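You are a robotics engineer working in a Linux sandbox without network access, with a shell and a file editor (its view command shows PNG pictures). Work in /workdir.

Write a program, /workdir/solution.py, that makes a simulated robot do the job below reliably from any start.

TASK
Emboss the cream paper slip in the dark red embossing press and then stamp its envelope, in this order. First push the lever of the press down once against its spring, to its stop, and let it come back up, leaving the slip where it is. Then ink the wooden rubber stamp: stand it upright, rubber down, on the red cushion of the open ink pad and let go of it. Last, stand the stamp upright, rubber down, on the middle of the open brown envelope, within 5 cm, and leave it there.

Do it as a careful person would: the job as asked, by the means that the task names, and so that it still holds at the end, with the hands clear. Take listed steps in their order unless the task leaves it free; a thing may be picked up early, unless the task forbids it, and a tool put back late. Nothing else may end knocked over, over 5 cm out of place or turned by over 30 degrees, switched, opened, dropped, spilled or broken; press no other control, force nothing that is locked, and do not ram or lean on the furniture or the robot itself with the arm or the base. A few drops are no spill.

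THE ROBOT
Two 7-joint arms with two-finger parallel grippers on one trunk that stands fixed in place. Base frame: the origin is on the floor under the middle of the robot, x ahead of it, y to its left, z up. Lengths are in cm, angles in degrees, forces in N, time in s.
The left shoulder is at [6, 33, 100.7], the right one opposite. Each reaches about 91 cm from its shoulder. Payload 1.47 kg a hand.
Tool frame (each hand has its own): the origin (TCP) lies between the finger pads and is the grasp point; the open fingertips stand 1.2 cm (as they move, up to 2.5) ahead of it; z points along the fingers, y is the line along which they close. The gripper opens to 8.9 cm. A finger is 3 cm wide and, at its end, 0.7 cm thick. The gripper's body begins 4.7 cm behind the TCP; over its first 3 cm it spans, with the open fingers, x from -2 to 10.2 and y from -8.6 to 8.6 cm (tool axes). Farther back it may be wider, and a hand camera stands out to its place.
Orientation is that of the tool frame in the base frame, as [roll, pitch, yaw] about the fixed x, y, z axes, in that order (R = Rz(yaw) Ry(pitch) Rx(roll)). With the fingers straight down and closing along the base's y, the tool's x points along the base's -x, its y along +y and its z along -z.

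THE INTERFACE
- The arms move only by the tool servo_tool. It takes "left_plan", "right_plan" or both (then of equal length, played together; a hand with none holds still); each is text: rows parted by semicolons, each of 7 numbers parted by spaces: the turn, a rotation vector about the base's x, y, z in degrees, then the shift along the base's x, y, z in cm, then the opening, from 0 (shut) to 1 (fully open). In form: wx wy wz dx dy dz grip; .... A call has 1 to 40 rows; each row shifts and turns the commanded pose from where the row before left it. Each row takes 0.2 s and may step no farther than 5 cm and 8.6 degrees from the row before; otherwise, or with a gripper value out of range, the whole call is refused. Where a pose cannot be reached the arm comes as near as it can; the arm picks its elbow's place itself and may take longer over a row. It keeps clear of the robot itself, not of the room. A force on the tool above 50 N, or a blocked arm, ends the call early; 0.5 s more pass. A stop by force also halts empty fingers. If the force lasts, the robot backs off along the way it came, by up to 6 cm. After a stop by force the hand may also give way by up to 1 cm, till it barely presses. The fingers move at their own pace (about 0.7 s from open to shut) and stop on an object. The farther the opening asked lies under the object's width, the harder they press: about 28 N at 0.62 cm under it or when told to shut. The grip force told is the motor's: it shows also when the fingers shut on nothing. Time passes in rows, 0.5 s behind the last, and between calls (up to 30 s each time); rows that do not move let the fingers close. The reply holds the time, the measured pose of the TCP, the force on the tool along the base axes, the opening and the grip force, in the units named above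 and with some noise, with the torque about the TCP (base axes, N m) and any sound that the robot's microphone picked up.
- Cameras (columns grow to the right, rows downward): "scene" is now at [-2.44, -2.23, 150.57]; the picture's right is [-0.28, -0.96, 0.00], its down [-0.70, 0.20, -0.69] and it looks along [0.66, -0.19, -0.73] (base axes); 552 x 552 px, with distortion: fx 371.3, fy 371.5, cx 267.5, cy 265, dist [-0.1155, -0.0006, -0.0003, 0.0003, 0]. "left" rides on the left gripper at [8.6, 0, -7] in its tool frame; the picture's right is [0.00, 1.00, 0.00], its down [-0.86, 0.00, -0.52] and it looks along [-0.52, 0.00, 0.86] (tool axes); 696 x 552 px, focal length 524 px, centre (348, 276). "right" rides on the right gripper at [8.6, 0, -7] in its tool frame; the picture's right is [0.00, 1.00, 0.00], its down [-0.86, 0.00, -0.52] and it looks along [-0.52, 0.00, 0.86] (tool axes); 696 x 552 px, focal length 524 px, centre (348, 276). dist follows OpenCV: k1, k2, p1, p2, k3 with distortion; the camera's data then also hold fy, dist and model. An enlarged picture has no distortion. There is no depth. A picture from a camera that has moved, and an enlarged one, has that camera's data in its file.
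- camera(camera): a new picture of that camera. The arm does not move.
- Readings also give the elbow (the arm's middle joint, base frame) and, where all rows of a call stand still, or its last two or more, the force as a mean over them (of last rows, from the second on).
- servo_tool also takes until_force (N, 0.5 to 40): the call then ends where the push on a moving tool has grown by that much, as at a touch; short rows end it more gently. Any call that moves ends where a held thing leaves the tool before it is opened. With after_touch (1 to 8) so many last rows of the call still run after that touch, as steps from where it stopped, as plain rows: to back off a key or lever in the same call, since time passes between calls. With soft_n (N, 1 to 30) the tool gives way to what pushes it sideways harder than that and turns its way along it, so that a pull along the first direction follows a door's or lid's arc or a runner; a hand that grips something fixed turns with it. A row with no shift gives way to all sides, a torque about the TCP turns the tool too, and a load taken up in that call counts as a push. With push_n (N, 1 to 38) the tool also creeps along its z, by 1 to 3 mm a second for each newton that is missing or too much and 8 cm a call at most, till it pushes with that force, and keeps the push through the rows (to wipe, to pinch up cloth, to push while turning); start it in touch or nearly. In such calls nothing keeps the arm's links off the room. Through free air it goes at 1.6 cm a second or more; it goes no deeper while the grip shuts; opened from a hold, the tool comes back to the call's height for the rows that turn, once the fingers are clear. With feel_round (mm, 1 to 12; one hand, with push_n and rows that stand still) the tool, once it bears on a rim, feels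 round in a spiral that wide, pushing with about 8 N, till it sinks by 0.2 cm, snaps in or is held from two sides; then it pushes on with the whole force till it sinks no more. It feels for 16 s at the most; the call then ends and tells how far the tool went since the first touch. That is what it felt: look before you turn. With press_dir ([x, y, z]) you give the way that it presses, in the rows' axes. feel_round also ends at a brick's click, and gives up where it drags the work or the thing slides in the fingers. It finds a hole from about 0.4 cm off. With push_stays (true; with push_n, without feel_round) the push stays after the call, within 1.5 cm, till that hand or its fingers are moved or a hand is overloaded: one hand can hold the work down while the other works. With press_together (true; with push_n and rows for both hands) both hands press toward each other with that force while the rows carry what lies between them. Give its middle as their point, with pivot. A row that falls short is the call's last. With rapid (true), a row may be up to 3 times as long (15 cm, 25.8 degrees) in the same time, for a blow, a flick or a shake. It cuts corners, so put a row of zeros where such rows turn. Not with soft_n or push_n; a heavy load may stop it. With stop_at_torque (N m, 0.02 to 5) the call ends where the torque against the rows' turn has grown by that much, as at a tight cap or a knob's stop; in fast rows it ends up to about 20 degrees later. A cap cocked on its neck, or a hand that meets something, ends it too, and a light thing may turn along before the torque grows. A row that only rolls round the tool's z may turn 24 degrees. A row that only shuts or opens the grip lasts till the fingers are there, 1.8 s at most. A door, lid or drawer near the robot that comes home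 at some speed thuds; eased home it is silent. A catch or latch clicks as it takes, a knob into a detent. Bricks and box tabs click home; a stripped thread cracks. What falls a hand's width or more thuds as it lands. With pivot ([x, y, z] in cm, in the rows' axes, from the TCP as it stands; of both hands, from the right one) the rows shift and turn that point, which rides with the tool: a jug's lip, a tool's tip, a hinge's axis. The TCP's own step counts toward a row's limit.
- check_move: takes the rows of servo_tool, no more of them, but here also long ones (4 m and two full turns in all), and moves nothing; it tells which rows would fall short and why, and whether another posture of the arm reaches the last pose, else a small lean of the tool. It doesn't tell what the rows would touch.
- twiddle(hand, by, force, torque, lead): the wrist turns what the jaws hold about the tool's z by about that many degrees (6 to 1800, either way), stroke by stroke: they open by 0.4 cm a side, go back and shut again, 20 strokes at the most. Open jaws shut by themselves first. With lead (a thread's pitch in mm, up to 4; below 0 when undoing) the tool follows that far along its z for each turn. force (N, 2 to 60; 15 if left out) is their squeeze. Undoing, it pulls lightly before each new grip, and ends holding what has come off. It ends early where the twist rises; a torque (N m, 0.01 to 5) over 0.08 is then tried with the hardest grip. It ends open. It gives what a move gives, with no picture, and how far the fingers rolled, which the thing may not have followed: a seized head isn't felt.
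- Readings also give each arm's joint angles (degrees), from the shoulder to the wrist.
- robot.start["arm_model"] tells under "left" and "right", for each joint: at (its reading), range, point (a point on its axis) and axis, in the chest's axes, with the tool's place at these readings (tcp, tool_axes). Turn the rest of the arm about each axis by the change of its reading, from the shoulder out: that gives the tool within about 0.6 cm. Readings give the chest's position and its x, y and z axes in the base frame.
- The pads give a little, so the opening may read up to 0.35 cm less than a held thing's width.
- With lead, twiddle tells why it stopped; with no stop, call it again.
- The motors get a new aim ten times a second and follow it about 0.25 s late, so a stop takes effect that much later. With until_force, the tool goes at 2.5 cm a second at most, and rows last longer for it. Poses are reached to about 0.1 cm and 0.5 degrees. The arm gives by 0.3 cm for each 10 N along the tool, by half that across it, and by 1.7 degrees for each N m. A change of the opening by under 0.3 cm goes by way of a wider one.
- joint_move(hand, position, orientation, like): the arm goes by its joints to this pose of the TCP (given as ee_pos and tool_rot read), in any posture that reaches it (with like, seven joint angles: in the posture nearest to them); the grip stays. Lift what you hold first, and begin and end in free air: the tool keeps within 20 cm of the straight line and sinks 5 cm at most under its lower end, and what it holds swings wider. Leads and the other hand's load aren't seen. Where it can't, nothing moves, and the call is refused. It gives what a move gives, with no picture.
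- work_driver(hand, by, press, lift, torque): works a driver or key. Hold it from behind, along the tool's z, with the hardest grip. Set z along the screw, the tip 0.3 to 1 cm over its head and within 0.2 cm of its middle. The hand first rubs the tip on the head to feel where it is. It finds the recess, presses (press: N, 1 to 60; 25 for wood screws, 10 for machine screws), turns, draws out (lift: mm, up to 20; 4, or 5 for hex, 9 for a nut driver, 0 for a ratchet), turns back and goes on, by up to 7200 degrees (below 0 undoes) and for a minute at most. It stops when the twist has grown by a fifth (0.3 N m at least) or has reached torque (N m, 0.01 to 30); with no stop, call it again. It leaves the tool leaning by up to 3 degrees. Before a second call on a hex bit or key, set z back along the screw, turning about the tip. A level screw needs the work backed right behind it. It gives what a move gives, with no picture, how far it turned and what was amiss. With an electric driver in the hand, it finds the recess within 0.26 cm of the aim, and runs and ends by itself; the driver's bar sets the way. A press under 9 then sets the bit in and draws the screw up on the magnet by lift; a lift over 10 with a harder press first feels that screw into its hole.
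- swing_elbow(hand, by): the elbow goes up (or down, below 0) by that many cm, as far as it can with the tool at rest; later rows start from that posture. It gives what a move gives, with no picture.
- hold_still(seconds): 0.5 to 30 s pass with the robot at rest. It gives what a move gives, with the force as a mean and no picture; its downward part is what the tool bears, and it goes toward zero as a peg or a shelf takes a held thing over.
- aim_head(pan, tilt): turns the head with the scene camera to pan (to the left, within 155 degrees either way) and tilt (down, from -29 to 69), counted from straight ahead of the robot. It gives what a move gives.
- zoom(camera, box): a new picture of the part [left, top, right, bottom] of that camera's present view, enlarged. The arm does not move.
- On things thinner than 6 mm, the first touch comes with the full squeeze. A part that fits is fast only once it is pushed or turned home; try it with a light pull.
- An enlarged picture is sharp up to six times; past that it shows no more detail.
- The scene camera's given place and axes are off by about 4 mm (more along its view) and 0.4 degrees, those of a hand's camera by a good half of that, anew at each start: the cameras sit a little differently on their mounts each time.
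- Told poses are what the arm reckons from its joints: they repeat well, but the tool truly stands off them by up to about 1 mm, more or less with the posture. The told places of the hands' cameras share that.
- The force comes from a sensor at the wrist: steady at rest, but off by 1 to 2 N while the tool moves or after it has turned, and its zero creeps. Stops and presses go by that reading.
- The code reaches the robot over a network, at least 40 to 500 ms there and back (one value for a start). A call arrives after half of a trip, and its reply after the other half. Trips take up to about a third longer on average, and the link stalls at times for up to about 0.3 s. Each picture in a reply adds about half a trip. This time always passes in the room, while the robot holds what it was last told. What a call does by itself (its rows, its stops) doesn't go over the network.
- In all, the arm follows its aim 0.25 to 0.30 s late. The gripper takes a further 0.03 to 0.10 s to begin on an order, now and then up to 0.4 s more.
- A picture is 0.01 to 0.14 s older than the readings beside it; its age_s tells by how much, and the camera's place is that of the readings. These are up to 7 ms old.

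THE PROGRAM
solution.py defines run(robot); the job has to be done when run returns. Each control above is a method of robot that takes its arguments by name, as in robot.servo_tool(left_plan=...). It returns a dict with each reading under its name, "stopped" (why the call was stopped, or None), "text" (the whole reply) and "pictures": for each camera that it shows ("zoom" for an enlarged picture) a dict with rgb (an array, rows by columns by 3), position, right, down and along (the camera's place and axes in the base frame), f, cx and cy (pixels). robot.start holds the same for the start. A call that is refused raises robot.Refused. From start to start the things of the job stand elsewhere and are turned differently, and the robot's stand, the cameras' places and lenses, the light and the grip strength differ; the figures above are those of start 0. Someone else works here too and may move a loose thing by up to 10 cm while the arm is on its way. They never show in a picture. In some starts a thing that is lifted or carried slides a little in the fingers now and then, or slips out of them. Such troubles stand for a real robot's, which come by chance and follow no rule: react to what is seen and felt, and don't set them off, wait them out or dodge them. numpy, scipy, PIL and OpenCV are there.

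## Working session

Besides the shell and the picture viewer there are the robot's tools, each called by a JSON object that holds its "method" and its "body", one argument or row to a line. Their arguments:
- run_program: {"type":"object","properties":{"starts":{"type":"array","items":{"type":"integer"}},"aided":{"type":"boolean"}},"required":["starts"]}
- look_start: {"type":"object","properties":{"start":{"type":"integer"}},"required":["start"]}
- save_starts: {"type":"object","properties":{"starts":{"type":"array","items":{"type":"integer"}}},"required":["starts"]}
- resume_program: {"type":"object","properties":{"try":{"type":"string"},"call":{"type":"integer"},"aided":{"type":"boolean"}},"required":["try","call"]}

Start 0 reads:
time: 0.0
left_ee_pos: [46.23, 2.32, 108.4]
left_tool_rot: [-180.0, 0.0, -180.0]
left_contact_force: [0.0, 0.0, 0.0]
left_torque: [0.0, 0.0, 0.0]
left_gripper_width: 8.87
left_grasp_force: 0.0
left_joint angles: [28.2, 5.6, 9.7, 91.2, -0.9, 83.3, -142.0]
left_elbow: [12.71, 28.4, 129.41]
right_ee_pos: [34.62, -30.67, 112.25]
right_tool_rot: [-180.0, 0.0, -180.0]
right_contact_force: [0.0, 0.0, 0.0]
right_torque: [0.0, 0.0, 0.0]
right_gripper_width: 8.87
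right_grasp_force: 0.1
right_joint angles: [68.2, -50.2, -34.6, 120.8, -26.6, 102.4, -141.8]
right_elbow: [1.42, -52.4, 122.81]
chest position: [-0.01, -0.01, 100.72]
chest axes: [[1.0, -0.0004, 0.0], [0.0004, 1.0, 0.0], [0.0, 0.0, 1.0]]
head pan, tilt: [-16.1, 46.7]
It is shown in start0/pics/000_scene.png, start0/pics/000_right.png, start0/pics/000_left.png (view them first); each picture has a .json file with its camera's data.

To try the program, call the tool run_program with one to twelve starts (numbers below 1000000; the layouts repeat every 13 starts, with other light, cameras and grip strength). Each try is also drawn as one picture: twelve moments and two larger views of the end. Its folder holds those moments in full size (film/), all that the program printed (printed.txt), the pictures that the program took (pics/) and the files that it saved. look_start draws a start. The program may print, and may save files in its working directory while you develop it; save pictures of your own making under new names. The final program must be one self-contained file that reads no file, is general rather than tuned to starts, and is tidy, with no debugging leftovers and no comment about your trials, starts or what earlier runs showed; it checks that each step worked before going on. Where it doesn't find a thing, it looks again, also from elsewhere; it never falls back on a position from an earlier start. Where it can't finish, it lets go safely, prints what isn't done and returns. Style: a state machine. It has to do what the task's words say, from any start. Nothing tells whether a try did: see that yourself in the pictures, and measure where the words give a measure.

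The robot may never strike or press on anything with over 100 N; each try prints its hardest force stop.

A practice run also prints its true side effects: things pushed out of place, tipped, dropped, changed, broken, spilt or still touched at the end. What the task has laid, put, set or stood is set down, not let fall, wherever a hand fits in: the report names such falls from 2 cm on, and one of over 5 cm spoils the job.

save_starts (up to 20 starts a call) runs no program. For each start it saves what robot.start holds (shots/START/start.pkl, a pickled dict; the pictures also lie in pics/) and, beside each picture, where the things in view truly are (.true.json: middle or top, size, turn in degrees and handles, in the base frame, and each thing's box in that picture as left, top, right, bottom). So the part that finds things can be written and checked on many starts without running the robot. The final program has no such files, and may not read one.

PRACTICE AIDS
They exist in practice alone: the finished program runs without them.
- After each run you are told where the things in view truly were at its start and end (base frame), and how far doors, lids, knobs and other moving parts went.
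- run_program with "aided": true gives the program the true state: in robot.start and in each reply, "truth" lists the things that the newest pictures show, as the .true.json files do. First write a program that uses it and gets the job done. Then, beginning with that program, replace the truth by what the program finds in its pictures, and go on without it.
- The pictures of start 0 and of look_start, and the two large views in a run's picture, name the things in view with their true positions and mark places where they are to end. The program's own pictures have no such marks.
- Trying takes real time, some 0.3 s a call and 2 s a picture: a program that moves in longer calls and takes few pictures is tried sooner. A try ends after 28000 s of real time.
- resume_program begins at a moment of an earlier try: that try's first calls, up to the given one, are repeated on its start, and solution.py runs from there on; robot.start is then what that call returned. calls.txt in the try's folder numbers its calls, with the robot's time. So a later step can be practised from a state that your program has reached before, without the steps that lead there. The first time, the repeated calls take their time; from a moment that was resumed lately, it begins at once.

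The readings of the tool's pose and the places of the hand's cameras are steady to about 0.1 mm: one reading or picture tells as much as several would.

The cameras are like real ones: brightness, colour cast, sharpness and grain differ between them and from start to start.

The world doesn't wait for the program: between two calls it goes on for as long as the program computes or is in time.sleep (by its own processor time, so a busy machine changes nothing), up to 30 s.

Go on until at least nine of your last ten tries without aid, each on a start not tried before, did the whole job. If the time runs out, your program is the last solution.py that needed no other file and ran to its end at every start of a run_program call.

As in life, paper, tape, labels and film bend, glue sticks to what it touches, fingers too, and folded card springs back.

```bash
cd /workdir; ls -laR . | head -50; cat start0/pics/*.json; nproc; free -g
```

```text
.:
total 16
drwxr-xr-x  4 agent agent 4096 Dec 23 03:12 .
drwxr-xr-x 22 root  root  4096 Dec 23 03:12 ..
drwxr-xr-x  2 agent agent 4096 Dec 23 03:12 pics
drwxr-xr-x  3 agent agent 4096 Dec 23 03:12 start0

./pics:
total 8
drwxr-xr-x 2 agent agent 4096 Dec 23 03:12 .
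drwxr-xr-x 4 agent agent 4096 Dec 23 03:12 ..

./start0:
total 12
drwxr-xr-x 3 agent agent 4096 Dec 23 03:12 .
drwxr-xr-x 4 agent agent 4096 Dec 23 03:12 ..
drwxr-xr-x 2 agent agent 4096 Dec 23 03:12 pics

./start0/pics:
total 1704
drwxr-xr-x 2 agent agent   4096 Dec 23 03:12 .
drwxr-xr-x 3 agent agent   4096 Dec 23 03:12 ..
-rw-r--r-- 1 agent agent    194 Jan  1  1970 000_left.json
-rw-r--r-- 1 agent agent 582992 Jan  1  1970 000_left.png
-rw-r--r-- 1 agent agent    195 Jan  1  1970 000_right.json
-rw-r--r-- 1 agent agent 686519 Jan  1  1970 000_right.png
-rw-r--r-- 1 agent agent    275 Jan  1  1970 000_scene.json
-rw-r--r-- 1 agent agent 446468 Jan  1  1970 000_scene.png
{"position": [37.65, 2.32, 115.49], "right": [0.0007, 1.0, -0.0002], "down": [0.8548, -0.0004, 0.5189], "along": [0.5189, -0.0005, -0.8548], "f": 523.8, "cx": 348.0, "cy": 276.0, "age_s": 0.123}{"position": [26.07, -30.69, 119.31], "right": [-0.0008, 1.0, -0.0004], "down": [0.8545, 0.0009, 0.5195], "along": [0.5195, 0.0001, -0.8545], "f": 523.8, "cx": 348.0, "cy": 276.0, "age_s": 0.108}{"position": [-2.44, -2.23, 150.57], "right": [-0.2775, -0.9607, 0.0], "down": [-0.699, 0.2019, -0.686], "along": [0.6591, -0.1904, -0.7276], "f": 371.3, "cx": 267.5, "cy": 265.0, "fy": 371.5, "dist": [-0.1155, -0.0006, -0.0003, 0.0003, 0], "model": "radial", "age_s": 0.119}2
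               total        used        free      shared  buff/cache   available
Mem:               3           0           3           0           0           3
Swap:              0           0           0
```

View /workdir/start0/pics/000_scene.png

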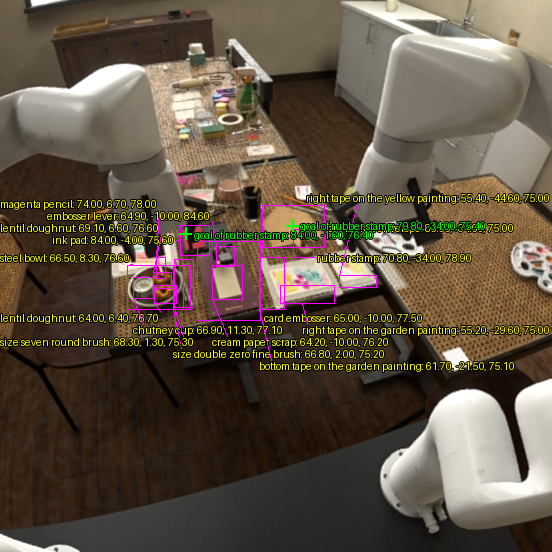

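View /workdir/start0/pics/000_right.png

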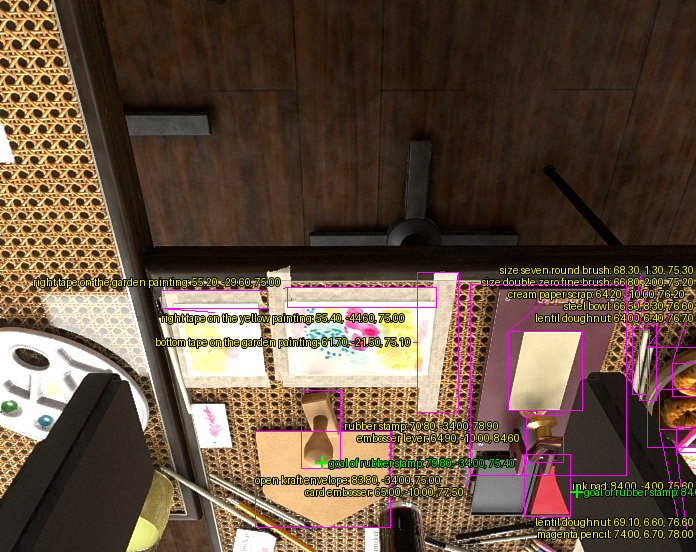

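View /workdir/start0/pics/000_left.png

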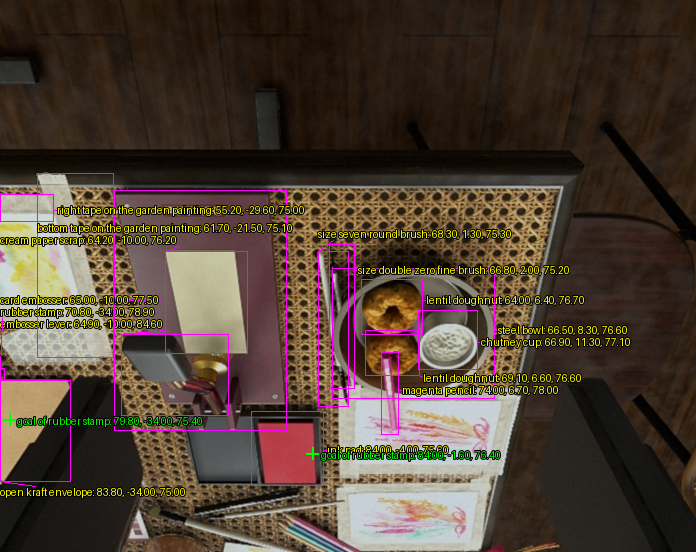

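{"method": "save_starts", "body": {
  "starts": [0,1,2,3,4,5,6,7,8,9,10,11,12,13,14,15,16,17,18,19]
}}

```text
shots/0: start.pkl, pics/000_scene.true.json, pics/000_right.true.json, pics/000_left.true.json
shots/1: start.pkl, pics/000_scene.true.json, pics/000_right.true.json, pics/000_left.true.json
shots/2: start.pkl, pics/000_scene.true.json, pics/000_right.true.json, pics/000_left.true.json
shots/3: start.pkl, pics/000_scene.true.json, pics/000_right.true.json, pics/000_left.true.json
shots/4: start.pkl, pics/000_scene.true.json, pics/000_right.true.json, pics/000_left.true.json
shots/5: start.pkl, pics/000_scene.true.json, pics/000_right.true.json, pics/000_left.true.json
shots/6: start.pkl, pics/000_scene.true.json, pics/000_right.true.json, pics/000_left.true.json
shots/7: start.pkl, pics/000_scene.true.json, pics/000_right.true.json, pics/000_left.true.json
shots/8: start.pkl, pics/000_scene.true.json, pics/000_right.true.json, pics/000_left.true.json
shots/9: start.pkl, pics/000_scene.true.json, pics/000_right.true.json, pics/000_left.true.json
shots/10: start.pkl, pics/000_scene.true.json, pics/000_right.true.json, pics/000_left.true.json
shots/11: start.pkl, pics/000_scene.true.json, pics/000_right.true.json, pics/000_left.true.json
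shots/12: start.pkl, pics/000_scene.true.json, pics/000_right.true.json, pics/000_left.true.json
shots/13: start.pkl, pics/000_scene.true.json, pics/000_right.true.json, pics/000_left.true.json
shots/14: start.pkl, pics/000_scene.true.json, pics/000_right.true.json, pics/000_left.true.json
shots/15: start.pkl, pics/000_scene.true.json, pics/000_right.true.json, pics/000_left.true.json
shots/16: start.pkl, pics/000_scene.true.json, pics/000_right.true.json, pics/000_left.true.json
shots/17: start.pkl, pics/000_scene.true.json, pics/000_right.true.json, pics/000_left.true.json
shots/18: start.pkl, pics/000_scene.true.json, pics/000_right.true.json, pics/000_left.true.json
shots/19: start.pkl, pics/000_scene.true.json, pics/000_right.true.json, pics/000_left.true.json
```

```bash
cd /workdir; ls -R shots/0; cat shots/0/pics/000_scene.true.json; python3 -c "
import pickle
d=pickle.load(open('shots/0/start.pkl','rb'))
for k,v in d.items():
    if k=='pictures':
        for c,p in v.items(): print(c,{a:(b if a!='rgb' else b.shape) for a,b in p.items()})
    else: print(k,repr(v))
"; python3 -c "
import cv2,scipy,numpy,sys;print(cv2.__version__,scipy.__version__,numpy.__version__,sys.version)"; pip list 2>/dev/null
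```

```text
shots/0:
pics
start.pkl

shots/0/pics:
000_left.json
000_left.png
000_left.true.json
000_right.json
000_right.png
000_right.true.json
000_scene.json
000_scene.png
000_scene.true.json
{"time_s": 0.0, "things": [{"name": "embosser lever", "centre": [64.9, -10.0, 84.6], "handles": [[60.5, -10.0, 89.0]], "moves": "turns", "axis": [0.0, -1.0, 0.0], "pivot": [74.5, -10.0, 78.6], "now": -24.0, "shut_open": [-24.0, 1.0], "box": [216, 246, 234, 266]}, {"name": "rubber stamp", "centre": [70.8, -34.0, 78.9], "size": [6.2, 3.2, 7.8], "yaw": 14.0, "tilt": 0, "foot_top_z": [75.0, 82.8], "handles": [[70.8, -34.0, 81.1]], "box": [293, 229, 313, 257]}, {"name": "ink pad", "centre": [84.0, -4.0, 75.6], "size": [11.0, 7.2, 1.2], "yaw": 180.0, "tilt": 0, "foot_top_z": [75.0, 76.1], "box": [180, 225, 209, 255]}, {"name": "open kraft envelope", "centre": [83.8, -34.0, 75.0], "size": [19.0, 16.0, 0.1], "yaw": 180.0, "tilt": 0, "foot_top_z": [75.0, 75.1], "box": [262, 205, 324, 247]}, {"name": "lentil doughnut", "centre": [64.0, 6.4, 76.7], "corners": [[64.2, 3.7, 76.5], [66.5, 7.2, 76.8], [62.3, 8.7, 77.1], [61.5, 5.6, 76.5]], "top_z": 78.3, "box": [154, 285, 176, 303]}, {"name": "steel bowl", "centre": [66.5, 8.3, 76.6], "size": [13.4, 13.2, 3.2], "yaw": 180.0, "tilt": 0, "foot_top_z": [75.0, 78.2], "box": [127, 265, 183, 309]}, {"name": "chutney cup", "centre": [66.9, 11.3, 77.1], "size": [4.7, 4.5, 3.4], "yaw": 180.0, "tilt": 0, "foot_top_z": [75.4, 78.7], "box": [133, 277, 153, 298]}, {"name": "cream paper scrap", "centre": [64.2, -10.0, 76.2], "size": [11.0, 5.8, 0.0], "yaw": 180.0, "tilt": 0, "foot_top_z": [76.2, 76.2], "box": [212, 265, 242, 299]}, {"name": "size double zero fine brush", "centre": [66.8, 2.0, 75.2], "size": [16.6, 0.4, 0.4], "yaw": -173.0, "tilt": 0, "foot_top_z":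 [75.0, 75.4], "box": [173, 265, 190, 309]}, {"name": "lentil doughnut", "centre": [69.1, 6.6, 76.6], "corners": [[68.7, 4.2, 76.7], [71.7, 6.1, 76.7], [69.7, 9.1, 76.7], [66.7, 7.1, 76.4]], "top_z": 78.0, "box": [153, 272, 171, 288]}, {"name": "size seven round brush", "centre": [68.3, 1.3, 75.3], "size": [18.4, 0.7, 0.7], "yaw": 8.0, "tilt": 0, "foot_top_z": [75.0, 75.7], "box": [174, 259, 193, 307]}, {"name": "card embosser", "centre": [65.0, -10.0, 77.5], "size": [12.4, 23.0, 5.0], "yaw": -90.0, "tilt": 0, "foot_top_z": [75.0, 80.0], "box": [197, 241, 260, 320]}, {"name": "magenta pencil", "centre": [74.0, 6.7, 78.0], "size": [17.2, 0.8, 0.7], "yaw": 7.0, "tilt": 21, "foot_top_z": [74.7, 81.4], "box": [156, 257, 165, 278]}, {"name": "right tape on the garden painting", "centre": [55.2, -29.6, 75.0], "size": [14.5, 2.2, 0.1], "yaw": -91.0, "tilt": 0, "foot_top_z": [75.0, 75.1], "box": [280, 285, 334, 303]}, {"name": "bottom tape on the garden painting", "centre": [61.7, -21.5, 75.1], "size": [18.9, 2.3, 0.1], "yaw": 178.0, "tilt": 0, "foot_top_z": [75.0, 75.1], "box": [259, 257, 284, 309]}, {"name": "right tape on the yellow painting", "centre": [55.4, -44.6, 75.0], "size": [9.9, 2.2, 0.1], "yaw": -90.0, "tilt": 0, "foot_top_z": [75.0, 75.1], "box": [339, 275, 376, 287]}]}stopped None
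text 'time: 0.0\nleft_ee_pos: [46.23, 2.32, 108.4]\nleft_tool_rot: [-180.0, 0.0, -180.0]\nleft_contact_force: [0.0, 0.0, 0.0]\nleft_torque: [0.0, 0.0, 0.0]\nleft_gripper_width: 8.87\nleft_grasp_force: 0.0\nleft_joint angles: [28.2, 5.6, 9.7, 91.2, -0.9, 83.3, -142.0]\nleft_elbow: [12.71, 28.4, 129.41]\nright_ee_pos: [34.62, -30.67, 112.25]\nright_tool_rot: [-180.0, 0.0, -180.0]\nright_contact_force: [0.0, 0.0, 0.0]\nright_torque: [0.0, 0.0, 0.0]\nright_gripper_width: 8.87\nright_grasp_force: 0.1\nright_joint angles: [68.2, -50.2, -34.6, 120.8, -26.6, 102.4, -141.8]\nright_elbow: [1.42, -52.4, 122.81]\nchest position: [-0.01, -0.01, 100.72]\nchest axes: [[1.0, -0.0004, 0.0], [0.0004, 1.0, 0.0], [0.0, 0.0, 1.0]]\nhead pan, tilt: [-16.1, 46.7]'
time 0.0
left_ee_pos [46.23, 2.32, 108.4]
left_tool_rot [-180.0, 0.0, -180.0]
left_contact_force [0.0, 0.0, 0.0]
left_torque [0.0, 0.0, 0.0]
left_gripper_width 8.87
left_grasp_force 0.0
left_joint angles [28.2, 5.6, 9.7, 91.2, -0.9, 83.3, -142.0]
left_elbow [12.71, 28.4, 129.41]
right_ee_pos [34.62, -30.67, 112.25]
right_tool_rot [-180.0, 0.0, -180.0]
right_contact_force [0.0, 0.0, 0.0]
right_torque [0.0, 0.0, 0.0]
right_gripper_width 8.87
right_grasp_force 0.1
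right_joint angles [68.2, -50.2, -34.6, 120.8, -26.6, 102.4, -141.8]
right_elbow [1.42, -52.4, 122.81]
chest position [-0.01, -0.01, 100.72]
chest axes [[1.0, -0.0004, 0.0], [0.0004, 1.0, 0.0], [0.0, 0.0, 1.0]]
head pan, tilt [-16.1, 46.7]
scene {'position': array([ -2.44,  -2.23, 150.57]), 'right': array([-0.2775, -0.9607,  0.    ]), 'down': array([-0.699 ,  0.2019, -0.686 ]), 'along': array([ 0.6591, -0.1904, -0.7276]), 'f': 371.3, 'cx': 267.5, 'cy': 265.0, 'fy': 371.5, 'dist': array([-0.1155, -0.0006, -0.0003,  0.0003,  0.    ]), 'model': 'radial', 'age_s': 0.119, 'rgb': (552, 552, 3)}
right {'position': array([ 26.07, -30.69, 119.31]), 'right': array([-8.e-04,  1.e+00, -4.e-04]), 'down': array([0.8545, 0.0009, 0.5195]), 'along': array([ 5.195e-01,  1.000e-04, -8.545e-01]), 'f': 523.8, 'cx': 348.0, 'cy': 276.0, 'age_s': 0.108, 'rgb': (552, 696, 3)}
left {'position': array([ 37.65,   2.32, 115.49]), 'right': array([ 7.e-04,  1.e+00, -2.e-04]), 'down': array([ 8.548e-01, -4.000e-04,  5.189e-01]), 'along': array([ 5.189e-01, -5.000e-04, -8.548e-01]), 'f': 523.8, 'cx': 348.0, 'cy': 276.0, 'age_s': 0.123, 'rgb': (552, 696, 3)}
arm_model {'left': {'at': [28.23, 5.62, 9.71, 91.16, -0.95, 83.28, -142.0], 'range': [[-175.0, 175.0], [-116.0, 118.0], [-175.0, 175.0], [-3.0, 181.0], [-175.0, 175.0], [-95.0, 178.0], [-175.0, 175.0]], 'point': [[6.0, 33.0, 0.0], [6.0, 33.0, 0.0], [8.53, 31.64, 29.16], [12.65, 28.43, 28.65], [40.24, 7.02, 32.35], [40.24, 7.02, 32.35], [46.23, 2.34, 22.66]], 'axis': [[0.0, 0.0, -1.0], [0.4731, 0.881, 0.0], [-0.0863, 0.0463, -0.9952], [0.6142, 0.789, -0.0165], [-0.7825, 0.6116, 0.1166], [0.6158, 0.7879, -0.0001], [-0.0003, 0.0003, 1.0]], 'slides': [False, False, False, False, False, False, False], 'tcp': [46.23, 2.34, 7.68], 'tool_axes': [[-1.0, 0.0003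, -0.0003], [0.0003, 1.0, -0.0003], [0.0003, -0.0003, -1.0]]}, 'right': {'at': [68.22, -50.21, -34.55, 120.8, -26.56, 102.45, -141.78], 'range': [[-175.0, 175.0], [-116.0, 118.0], [-175.0, 175.0], [-3.0, 181.0], [-175.0, 175.0], [-95.0, 178.0], [-175.0, 175.0]], 'point': [[6.0, -33.0, 0.0], [6.0, -33.0, 0.0], [-2.35, -53.91, 18.75], [1.44, -52.44, 22.07], [28.65, -35.37, 36.24], [28.65, -35.37, 36.24], [34.63, -30.66, 26.54]], 'axis': [[0.0, 0.0, 1.0], [-0.9286, 0.3711, 0.0], [-0.2852, -0.7136, 0.6399], [-0.6301, 0.6427, 0.4358], [0.7664, 0.605, 0.2159], [-0.6194, 0.785, -0.0009], [0.0008, -0.0004, -1.0]], 'slides': [False, False, False, False, False, False, False], 'tcp': [34.64, -30.67, 11.56], 'tool_axes': [[-1.0, -0.0009, -0.0008], [-0.0009, 1.0, -0.0004], [0.0008, -0.0004, -1.0]]}}
4.12.0 1.16.1 2.3.5 3.13.15 (main, Aug  5 2026, 12:25:43) [GCC 15.3.0]
```

```bash
cd /workdir; cat > truth.py <<'E'
import json,glob,pickle
def truth(s):
    d={}
    for c in ('scene','left','right'):
        for t in json.load(open(f'shots/{s}/pics/000_{c}.true.json'))['things']:
            d.setdefault(t['name'],t).setdefault('in',{})[c]=t['box']
    return d
if __name__=='__main__':
  for s in range(20):
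    d=truth(s); p=pickle.load(open(f'shots/{s}/start.pkl','rb'))
    print('==',s,p['left_ee_pos'],p['right_ee_pos'],p['left_tool_rot'],p['chest position'],p['head pan, tilt'],p['pictures']['scene']['position'])
    for n in ['embosser lever','card embosser','cream paper scrap','rubber stamp','ink pad','open kraft envelope']:
        t=d.get(n)
        if t: print('  ',{k:v for k,v in t.items() if k not in('box','in','moves')},list(t['in']))
        else: print('  MISSING',n)
E
python3 truth.py
```

```text
Traceback (most recent call last):
  File "/workdir/truth.py", line 10, in <module>
    d=truth(s); p=pickle.load(open(f'shots/{s}/start.pkl','rb'))
  File "/workdir/truth.py", line 6, in truth
    d.setdefault(t['name'],t).setdefault('in',{})[c]=t['box']
                                                     ~^^^^^^^
KeyError: 'box'
```

```bash
cd /workdir; mkdir -p v; python3 -c "
import pickle,cv2,numpy as np
for g in range(3):
    ims=[]
    for s in range(g*6,g*6+6):
        p=pickle.load(open(f'shots/{s}/start.pkl','rb'))
        im=p['pictures']['scene']['rgb'][...,::-1].copy(); cv2.putText(im,str(s),(10,30),0,1,(0,255,0),2); ims.append(im)
    cv2.imwrite(f'v/sc{g}.png',np.vstack([np.hstack(ims[:3]),np.hstack(ims[3:])]))
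"
```

```text
(no output)
```

View /workdir/v/sc0.png

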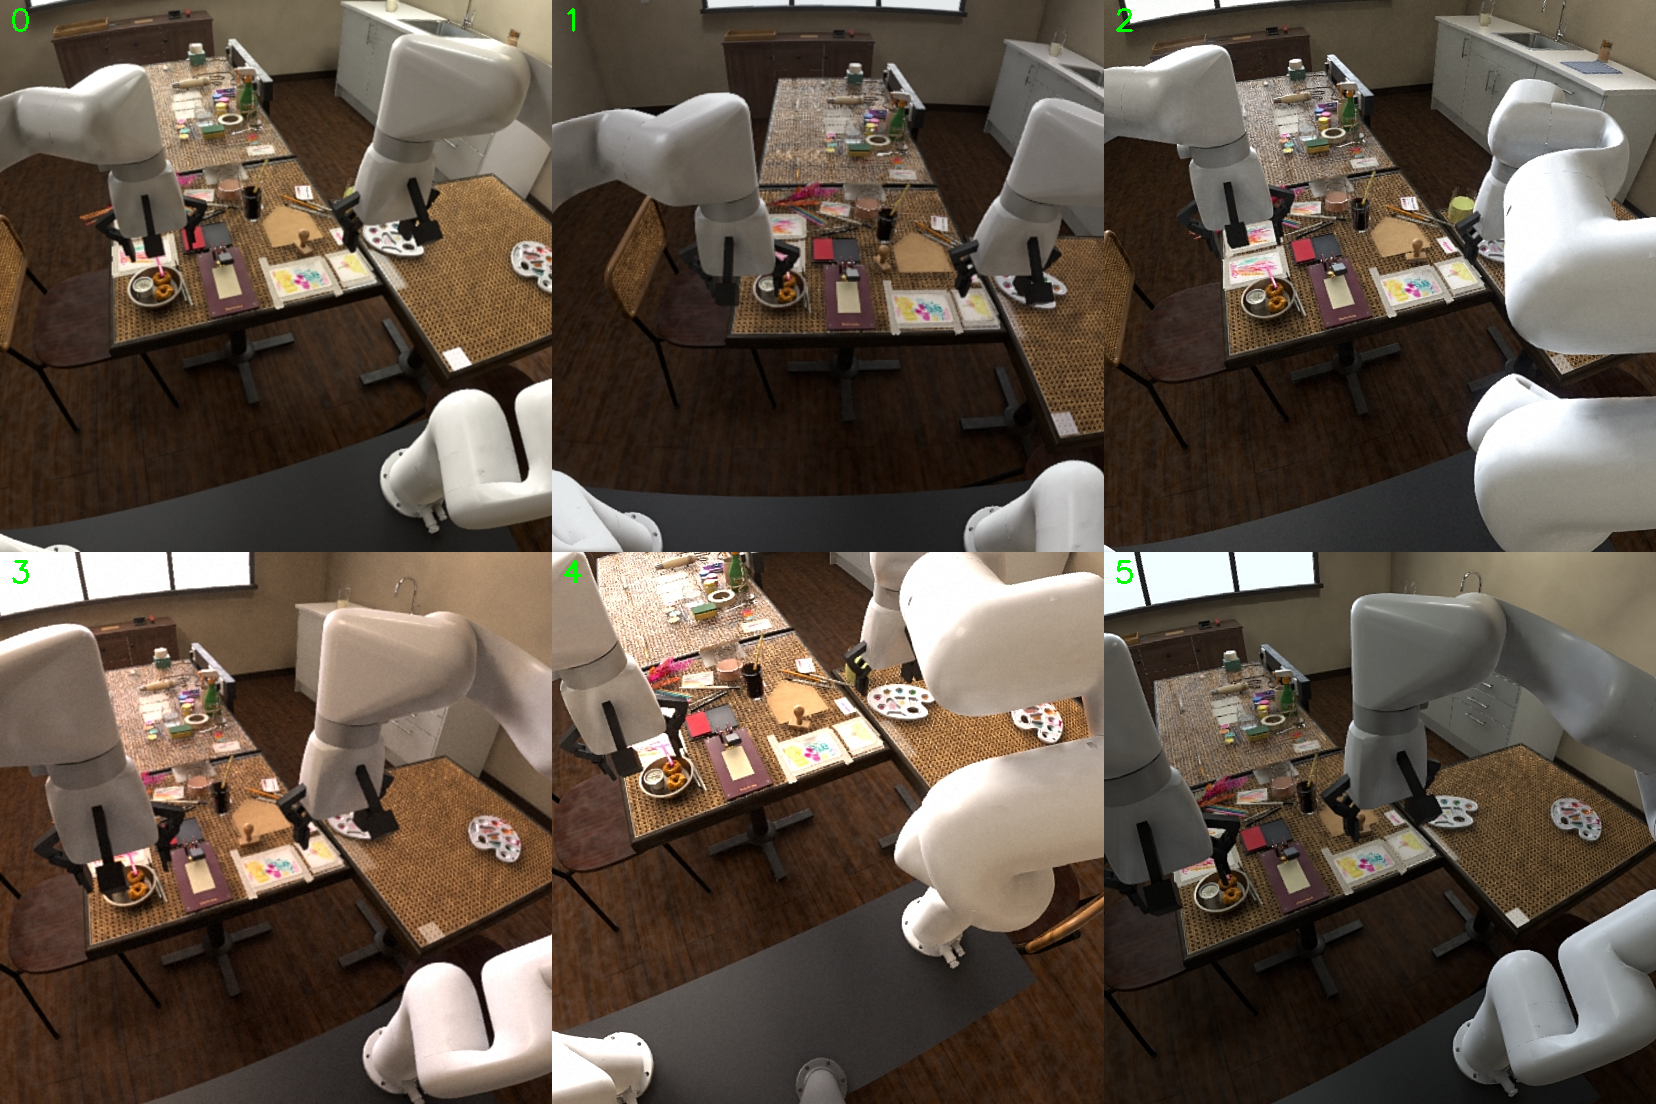

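View /workdir/v/sc1.png

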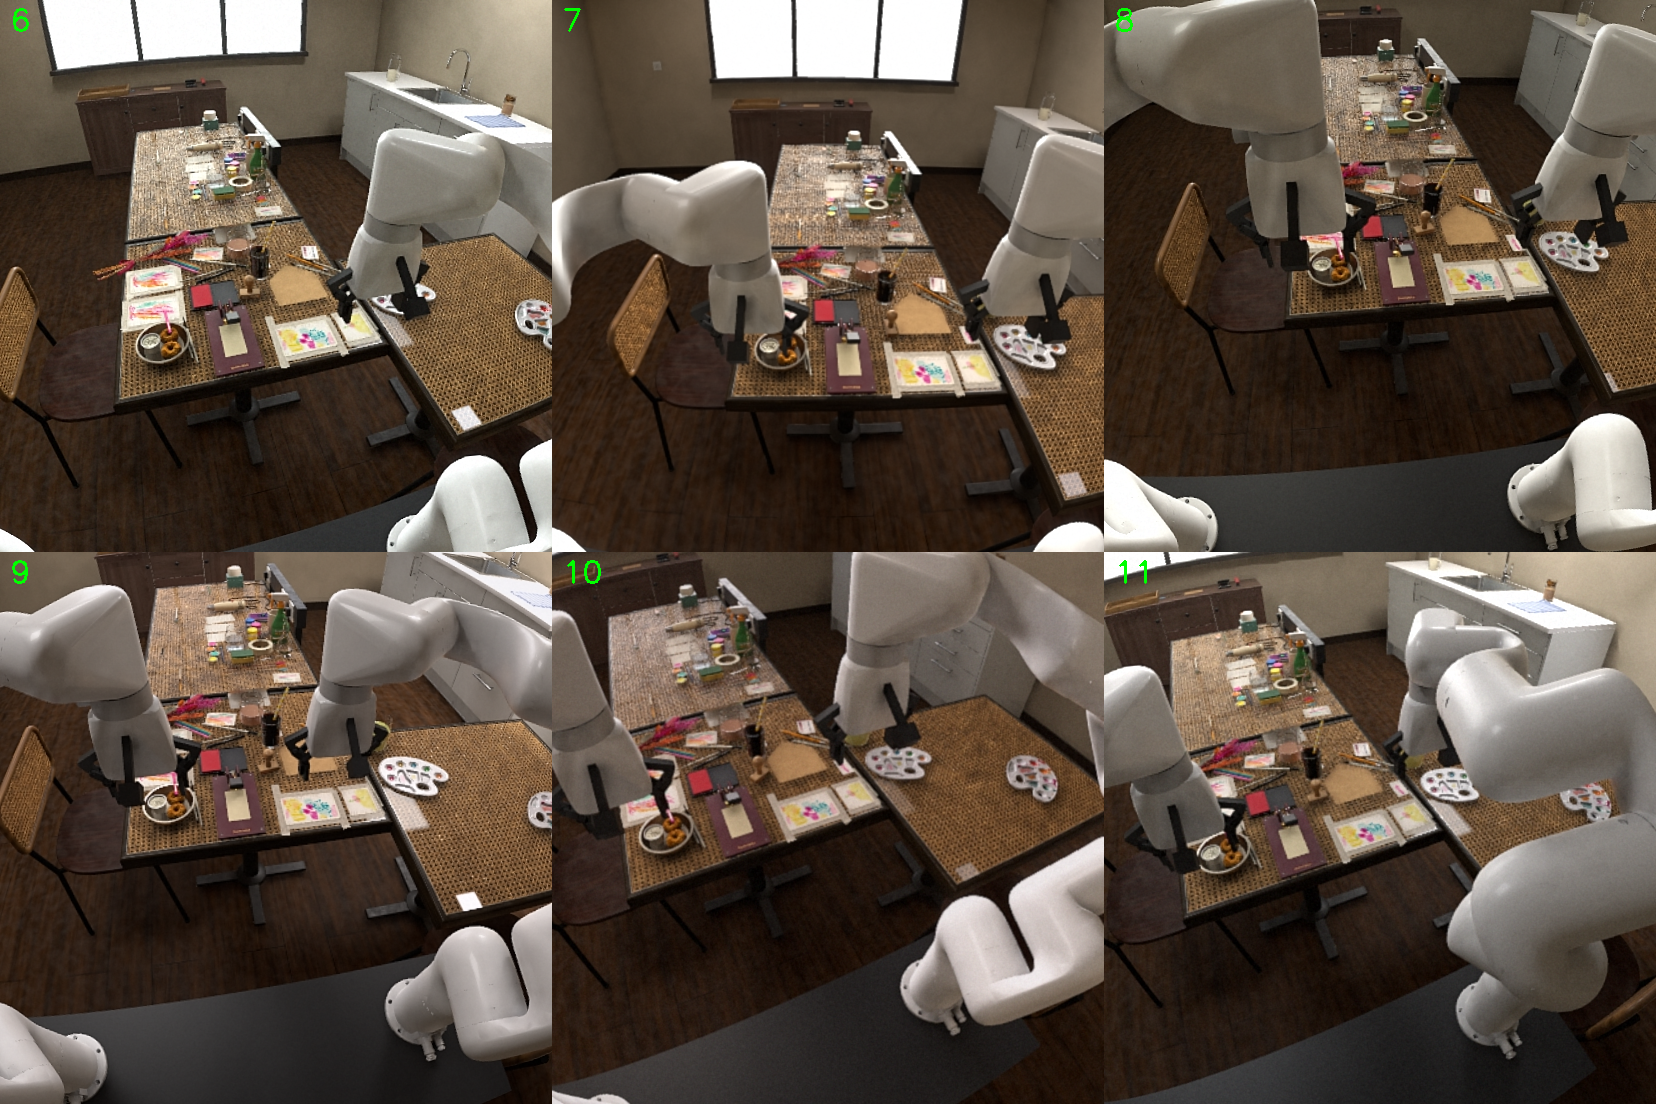

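```bash
cd /workdir; sed -i "s/=t\['box'\]/=t.get('box')/" truth.py; cat > t2.py <<'E'
from truth import *
for s in range(20):
    d=truth(s); p=pickle.load(open(f'shots/{s}/start.pkl','rb'))
    print('==',s,'L',p['left_ee_pos'],'R',p['right_ee_pos'],p['chest position'],p['head pan, tilt'],p['right_joint angles'])
    t=d.get('embosser lever'); print('  lever',t and (t['handles'],t['pivot'],t['axis'],t['shut_open']))
    print('  ',' | '.join(f"{n.split()[-1]} {d[n]['centre']} y{d[n].get('yaw')} {d[n].get('size')}" if n in d else 'MISSING '+n for n in ['card embosser','rubber stamp','ink pad','open kraft envelope']))
E
python3 t2.py
```

```text
== 0 L [46.23, 2.32, 108.4] R [34.62, -30.67, 112.25] [-0.01, -0.01, 100.72] [-16.1, 46.7] [68.2, -50.2, -34.6, 120.8, -26.6, 102.4, -141.8]
  lever ([[60.5, -10.0, 89.0]], [74.5, -10.0, 78.6], [0.0, -1.0, 0.0], [-24.0, 1.0])
   embosser [65.0, -10.0, 77.5] y-90.0 [12.4, 23.0, 5.0] | stamp [70.8, -34.0, 78.9] y14.0 [6.2, 3.2, 7.8] | pad [84.0, -4.0, 75.6] y180.0 [11.0, 7.2, 1.2] | envelope [83.8, -34.0, 75.0] y180.0 [19.0, 16.0, 0.1]
== 1 L [37.93, 9.81, 108.85] R [36.53, -28.26, 109.55] [0.01, 0.01, 100.69] [-1.2, 43.5] [73.1, -48.7, -38.7, 123.4, -28.3, 97.1, -139.0]
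  lever ([[60.5, -10.0, 89.0]], [74.5, -10.0, 78.6], [0.0, -1.0, 0.0], [-24.0, 1.0])
   MISSING card embosser | stamp [77.0, -21.1, 78.9] y-157.0 [6.2, 3.2, 7.8] | pad [84.0, -4.0, 75.6] y180.0 [11.0, 7.2, 1.2] | envelope [83.8, -34.0, 75.0] y180.0 [19.0, 16.0, 0.1]
== 2 L [46.26, 2.13, 113.29] R [37.11, -38.37, 107.9] [0.01, 0.01, 100.69] [-17.9, 43.8] [-58.3, -40.4, 33.0, 126.5, 20.6, 89.1, 147.7]
  lever ([[60.5, -15.0, 89.0]], [74.5, -15.0, 78.6], [0.0, -1.0, 0.0], [-24.0, 1.0])
   MISSING card embosser | stamp [70.3, -40.2, 78.9] y-101.0 [6.2, 3.2, 7.8] | pad [84.0, -9.0, 75.6] y180.0 [11.0, 7.2, 1.2] | envelope [83.8, -39.0, 75.0] y180.0 [19.0, 16.0, 0.1]
== 3 L [31.93, 2.42, 117.66] R [29.47, -25.83, 117.06] [0.02, -0.0, 100.7] [-22.0, 40.2] [61.7, -45.7, -21.8, 116.0, -16.1, 107.0, -138.6]
  lever ([[60.5, -10.0, 89.0]], [74.5, -10.0, 78.6], [0.0, -1.0, 0.0], [-24.0, 1.0])
   MISSING card embosser | stamp [72.0, -27.1, 78.9] y85.0 [6.2, 3.2, 7.8] | pad [84.0, -4.0, 75.6] y180.0 [11.0, 7.2, 1.2] | envelope [83.8, -34.0, 75.0] y180.0 [19.0, 16.0, 0.1]
== 4 L [38.74, 5.64, 111.15] R [42.53, -37.18, 107.94] [-0.0, -0.01, 100.71] [-24.6, 57.1] [-60.4, -30.8, 40.5, 119.0, 19.7, 85.7, 154.1]
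  lever ([[60.5, -10.0, 89.0]], [74.5, -10.0, 78.6], [0.0, -1.0, 0.0], [-24.0, 1.0])
   MISSING card embosser | stamp [70.6, -30.8, 78.9] y52.0 [6.2, 3.2, 7.8] | pad [84.0, -4.0, 75.6] y-180.0 [11.0, 7.2, 1.2] | envelope [83.9, -34.0, 75.0] y180.0 [19.0, 16.0, 0.1]
== 5 L [31.83, 3.88, 117.64] R [31.42, -23.47, 117.52] [0.01, -0.01, 100.68] [-27.8, 40.2] [64.0, -40.2, -23.4, 112.3, -15.4, 105.2, -138.1]
  lever ([[60.5, -15.0, 89.0]], [74.5, -15.0, 78.6], [0.0, -1.0, 0.0], [-24.0, 1.0])
   MISSING card embosser | stamp [71.8, -39.1, 78.9] y78.0 [6.2, 3.2, 7.8] | pad [84.0, -9.0, 75.6] y180.0 [11.0, 7.2, 1.2] | envelope [83.8, -39.0, 75.0] y180.0 [19.0, 16.0, 0.1]
== 6 L [40.28, 53.71, 114.17] R [35.41, -29.76, 110.16] [-0.01, -0.01, 100.69] [-15.0, 37.2] [74.0, -52.8, -37.9, 123.5, -29.9, 100.9, -137.5]
  lever ([[60.5, -10.0, 89.0]], [74.5, -10.0, 78.6], [0.0, -1.0, 0.0], [-24.0, 1.0])
   MISSING card embosser | stamp [81.2, -18.6, 78.9] y-100.0 [6.2, 3.2, 7.8] | pad [84.0, -4.0, 75.6] y180.0 [11.0, 7.2, 1.2] | envelope [83.8, -34.0, 75.0] y180.0 [19.0, 16.0, 0.1]
== 7 L [38.16, 8.86, 110.13] R [36.18, -28.88, 114.81] [0.0, 0.0, 100.69] [-1.1, 34.5] [74.8, -46.2, -36.7, 113.5, -26.5, 104.8, -139.6]
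  lever ([[60.5, -10.0, 89.0]], [74.5, -10.0, 78.6], [0.0, -1.0, 0.0], [-24.0, 1.0])
   MISSING card embosser | stamp [75.9, -23.4, 78.9] y-178.0 [6.2, 3.2, 7.8] | pad [84.0, -4.0, 75.6] y180.0 [11.0, 7.2, 1.2] | envelope [83.8, -34.0, 75.0] y180.0 [19.0, 16.0, 0.1]
== 8 L [31.73, 4.18, 117.6] R [34.26, -31.12, 115.17] [0.0, -0.0, 100.7] [-5.8, 46.4] [71.7, -50.2, -34.1, 115.1, -26.9, 107.6, -140.6]
  lever ([[60.5, -15.0, 89.0]], [74.5, -15.0, 78.6], [0.0, -1.0, 0.0], [-24.0, 1.0])
   MISSING card embosser | stamp [81.0, -24.9, 78.9] y103.0 [6.2, 3.2, 7.8] | pad [84.0, -9.0, 75.6] y180.0 [11.0, 7.2, 1.2] | envelope [83.8, -39.0, 75.0] y180.0 [19.0, 16.0, 0.1]
== 9 L [38.07, 9.19, 111.33] R [41.36, -20.75, 107.89] [-0.01, 0.0, 100.7] [-9.4, 49.9] [79.6, -32.3, -45.2, 117.7, -22.3, 86.6, -139.4]
  lever ([[60.5, -5.0, 89.0]], [74.5, -5.0, 78.6], [0.0, -1.0, 0.0], [-24.0, 1.0])
   embosser [65.0, -5.0, 77.5] y-90.0 [12.4, 23.0, 5.0] | stamp [77.7, -16.0, 78.9] y101.0 [6.2, 3.2, 7.8] | pad [84.0, 1.0, 75.6] y180.0 [11.0, 7.2, 1.2] | envelope [83.8, -29.0, 75.0] y180.0 [19.0, 16.0, 0.1]
== 10 L [38.42, 7.56, 112.27] R [35.88, -29.22, 114.78] [0.01, -0.0, 100.69] [-24.4, 48.5] [74.4, -46.9, -36.3, 113.9, -26.6, 105.2, -139.7]
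  lever ([[60.5, -10.0, 89.0]], [74.5, -10.0, 78.6], [0.0, -1.0, 0.0], [-24.0, 1.0])
   MISSING card embosser | stamp [79.2, -21.5, 78.9] y116.0 [6.2, 3.2, 7.8] | pad [84.0, -4.0, 75.6] y180.0 [11.0, 7.2, 1.2] | envelope [83.8, -34.0, 75.0] y180.0 [19.0, 16.0, 0.1]
== 11 L [38.61, 6.62, 108.82] R [44.49, -35.49, 107.99] [0.01, -0.02, 100.71] [-23.9, 45.6] [-60.4, -27.5, 44.2, 115.9, 18.9, 84.9, 158.6]
  lever ([[60.5, -10.0, 89.0]], [74.5, -10.0, 78.6], [0.0, -1.0, 0.0], [-24.0, 1.0])
   MISSING card embosser | stamp [78.8, -21.7, 78.9] y-88.0 [6.2, 3.2, 7.8] | pad [84.0, -4.0, 75.6] y-180.0 [11.0, 7.2, 1.2] | envelope [83.9, -34.0, 75.0] y180.0 [19.0, 16.0, 0.1]
== 12 L [37.67, 10.38, 112.38] R [33.97, -19.53, 113.55] [0.01, 0.0, 100.69] [-1.2, 38.8] [64.3, -35.3, -24.8, 116.9, -14.1, 95.5, -137.8]
  lever ([[60.5, -10.0, 89.0]], [74.5, -10.0, 78.6], [0.0, -1.0, 0.0], [-24.0, 1.0])
   MISSING card embosser | stamp [81.4, -20.6, 78.9] y67.0 [6.2, 3.2, 7.8] | pad [84.0, -4.0, 75.6] y180.0 [11.0, 7.2, 1.2] | envelope [83.8, -34.0, 75.0] y180.0 [19.0, 16.0, 0.1]
== 13 L [45.76, 6.98, 113.25] R [33.98, -31.37, 111.58] [-0.01, -0.0, 100.68] [-20.7, 35.0] [66.5, -51.9, -34.0, 122.8, -26.8, 102.3, -142.2]
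  lever ([[60.5, -10.0, 89.0]], [74.5, -10.0, 78.6], [0.0, -1.0, 0.0], [-24.0, 1.0])
   MISSING card embosser | stamp [70.8, -34.0, 78.9] y14.0 [6.2, 3.2, 7.8] | pad [84.0, -4.0, 75.6] y180.0 [11.0, 7.2, 1.2] | envelope [83.8, -34.0, 75.0] y180.0 [19.0, 16.0, 0.1]
== 14 L [38.22, 8.0, 106.71] R [33.31, -20.6, 114.62] [-0.01, -0.01, 100.72] [-10.4, 39.5] [64.9, -36.9, -24.9, 115.8, -14.7, 98.2, -137.6]
  lever ([[60.5, -10.0, 89.0]], [74.5, -10.0, 78.6], [0.0, -1.0, 0.0], [-24.0, 1.0])
   MISSING card embosser | stamp [77.0, -21.1, 78.9] y-157.0 [6.2, 3.2, 7.8] | pad [84.0, -4.0, 75.6] y180.0 [11.0, 7.2, 1.2] | envelope [83.8, -34.0, 75.0] y180.0 [19.0, 16.0, 0.1]
== 15 L [46.34, -0.3, 109.76] R [33.22, -32.21, 115.79] [0.0, -0.01, 100.69] [-3.8, 47.8] [70.1, -51.6, -32.7, 114.8, -26.7, 109.7, -141.4]
  lever ([[60.5, -15.0, 89.0]], [74.5, -15.0, 78.6], [0.0, -1.0, 0.0], [-24.0, 1.0])
   embosser [65.0, -15.0, 77.5] y-90.0 [12.4, 23.0, 5.0] | stamp [70.3, -40.2, 78.9] y-101.0 [6.2, 3.2, 7.8] | pad [84.0, -9.0, 75.6] y180.0 [11.0, 7.2, 1.2] | envelope [83.8, -39.0, 75.0] y180.0 [19.0, 16.0, 0.1]
== 16 L [38.38, 7.9, 114.95] R [38.08, -26.26, 107.65] [-0.02, 0.02, 100.69] [-16.1, 46.6] [73.7, -44.3, -40.9, 124.5, -27.3, 91.7, -139.0]
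  lever ([[60.5, -10.0, 89.0]], [74.5, -10.0, 78.6], [0.0, -1.0, 0.0], [-24.0, 1.0])
   MISSING card embosser | stamp [72.0, -27.1, 78.9] y85.0 [6.2, 3.2, 7.8] | pad [84.0, -4.0, 75.6] y180.0 [11.0, 7.2, 1.2] | envelope [83.8, -34.0, 75.0] y180.0 [19.0, 16.0, 0.1]
== 17 L [38.1, 9.18, 111.0] R [34.76, -30.6, 116.54] [0.0, -0.02, 100.69] [-21.3, 55.7] [71.4, -47.1, -33.9, 111.7, -25.6, 108.1, -141.7]
  lever ([[60.5, -10.0, 89.0]], [74.5, -10.0, 78.6], [0.0, -1.0, 0.0], [-24.0, 1.0])
   MISSING card embosser | stamp [70.6, -30.8, 78.9] y52.0 [6.2, 3.2, 7.8] | pad [84.0, -4.0, 75.6] y180.0 [11.0, 7.2, 1.2] | envelope [83.8, -34.0, 75.0] y180.0 [19.0, 16.0, 0.1]
== 18 L [46.29, 0.88, 108.52] R [40.72, -41.42, 108.47] [0.01, 0.01, 100.69] [-14.2, 39.4] [-61.5, -30.7, 35.7, 119.8, 17.4, 86.1, 149.1]
  lever ([[60.5, -15.0, 89.0]], [74.5, -15.0, 78.6], [0.0, -1.0, 0.0], [-24.0, 1.0])
   MISSING card embosser | stamp [71.8, -39.1, 78.9] y78.0 [6.2, 3.2, 7.8] | pad [84.0, -9.0, 75.6] y-180.0 [11.0, 7.2, 1.2] | envelope [83.9, -39.0, 75.0] y180.0 [19.0, 16.0, 0.1]
== 19 L [31.77, 4.17, 117.65] R [38.58, -25.52, 110.36] [0.0, 0.0, 100.72] [-14.7, 41.1] [75.6, -41.6, -40.6, 118.8, -25.7, 94.7, -139.3]
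  lever ([[60.5, -10.0, 89.0]], [74.5, -10.0, 78.6], [0.0, -1.0, 0.0], [-24.0, 1.0])
   MISSING card embosser | stamp [81.2, -18.6, 78.9] y-100.0 [6.2, 3.2, 7.8] | pad [84.0, -4.0, 75.6] y180.0 [11.0, 7.2, 1.2] | envelope [83.8, -34.0, 75.0] y180.0 [19.0, 16.0, 0.1]
```

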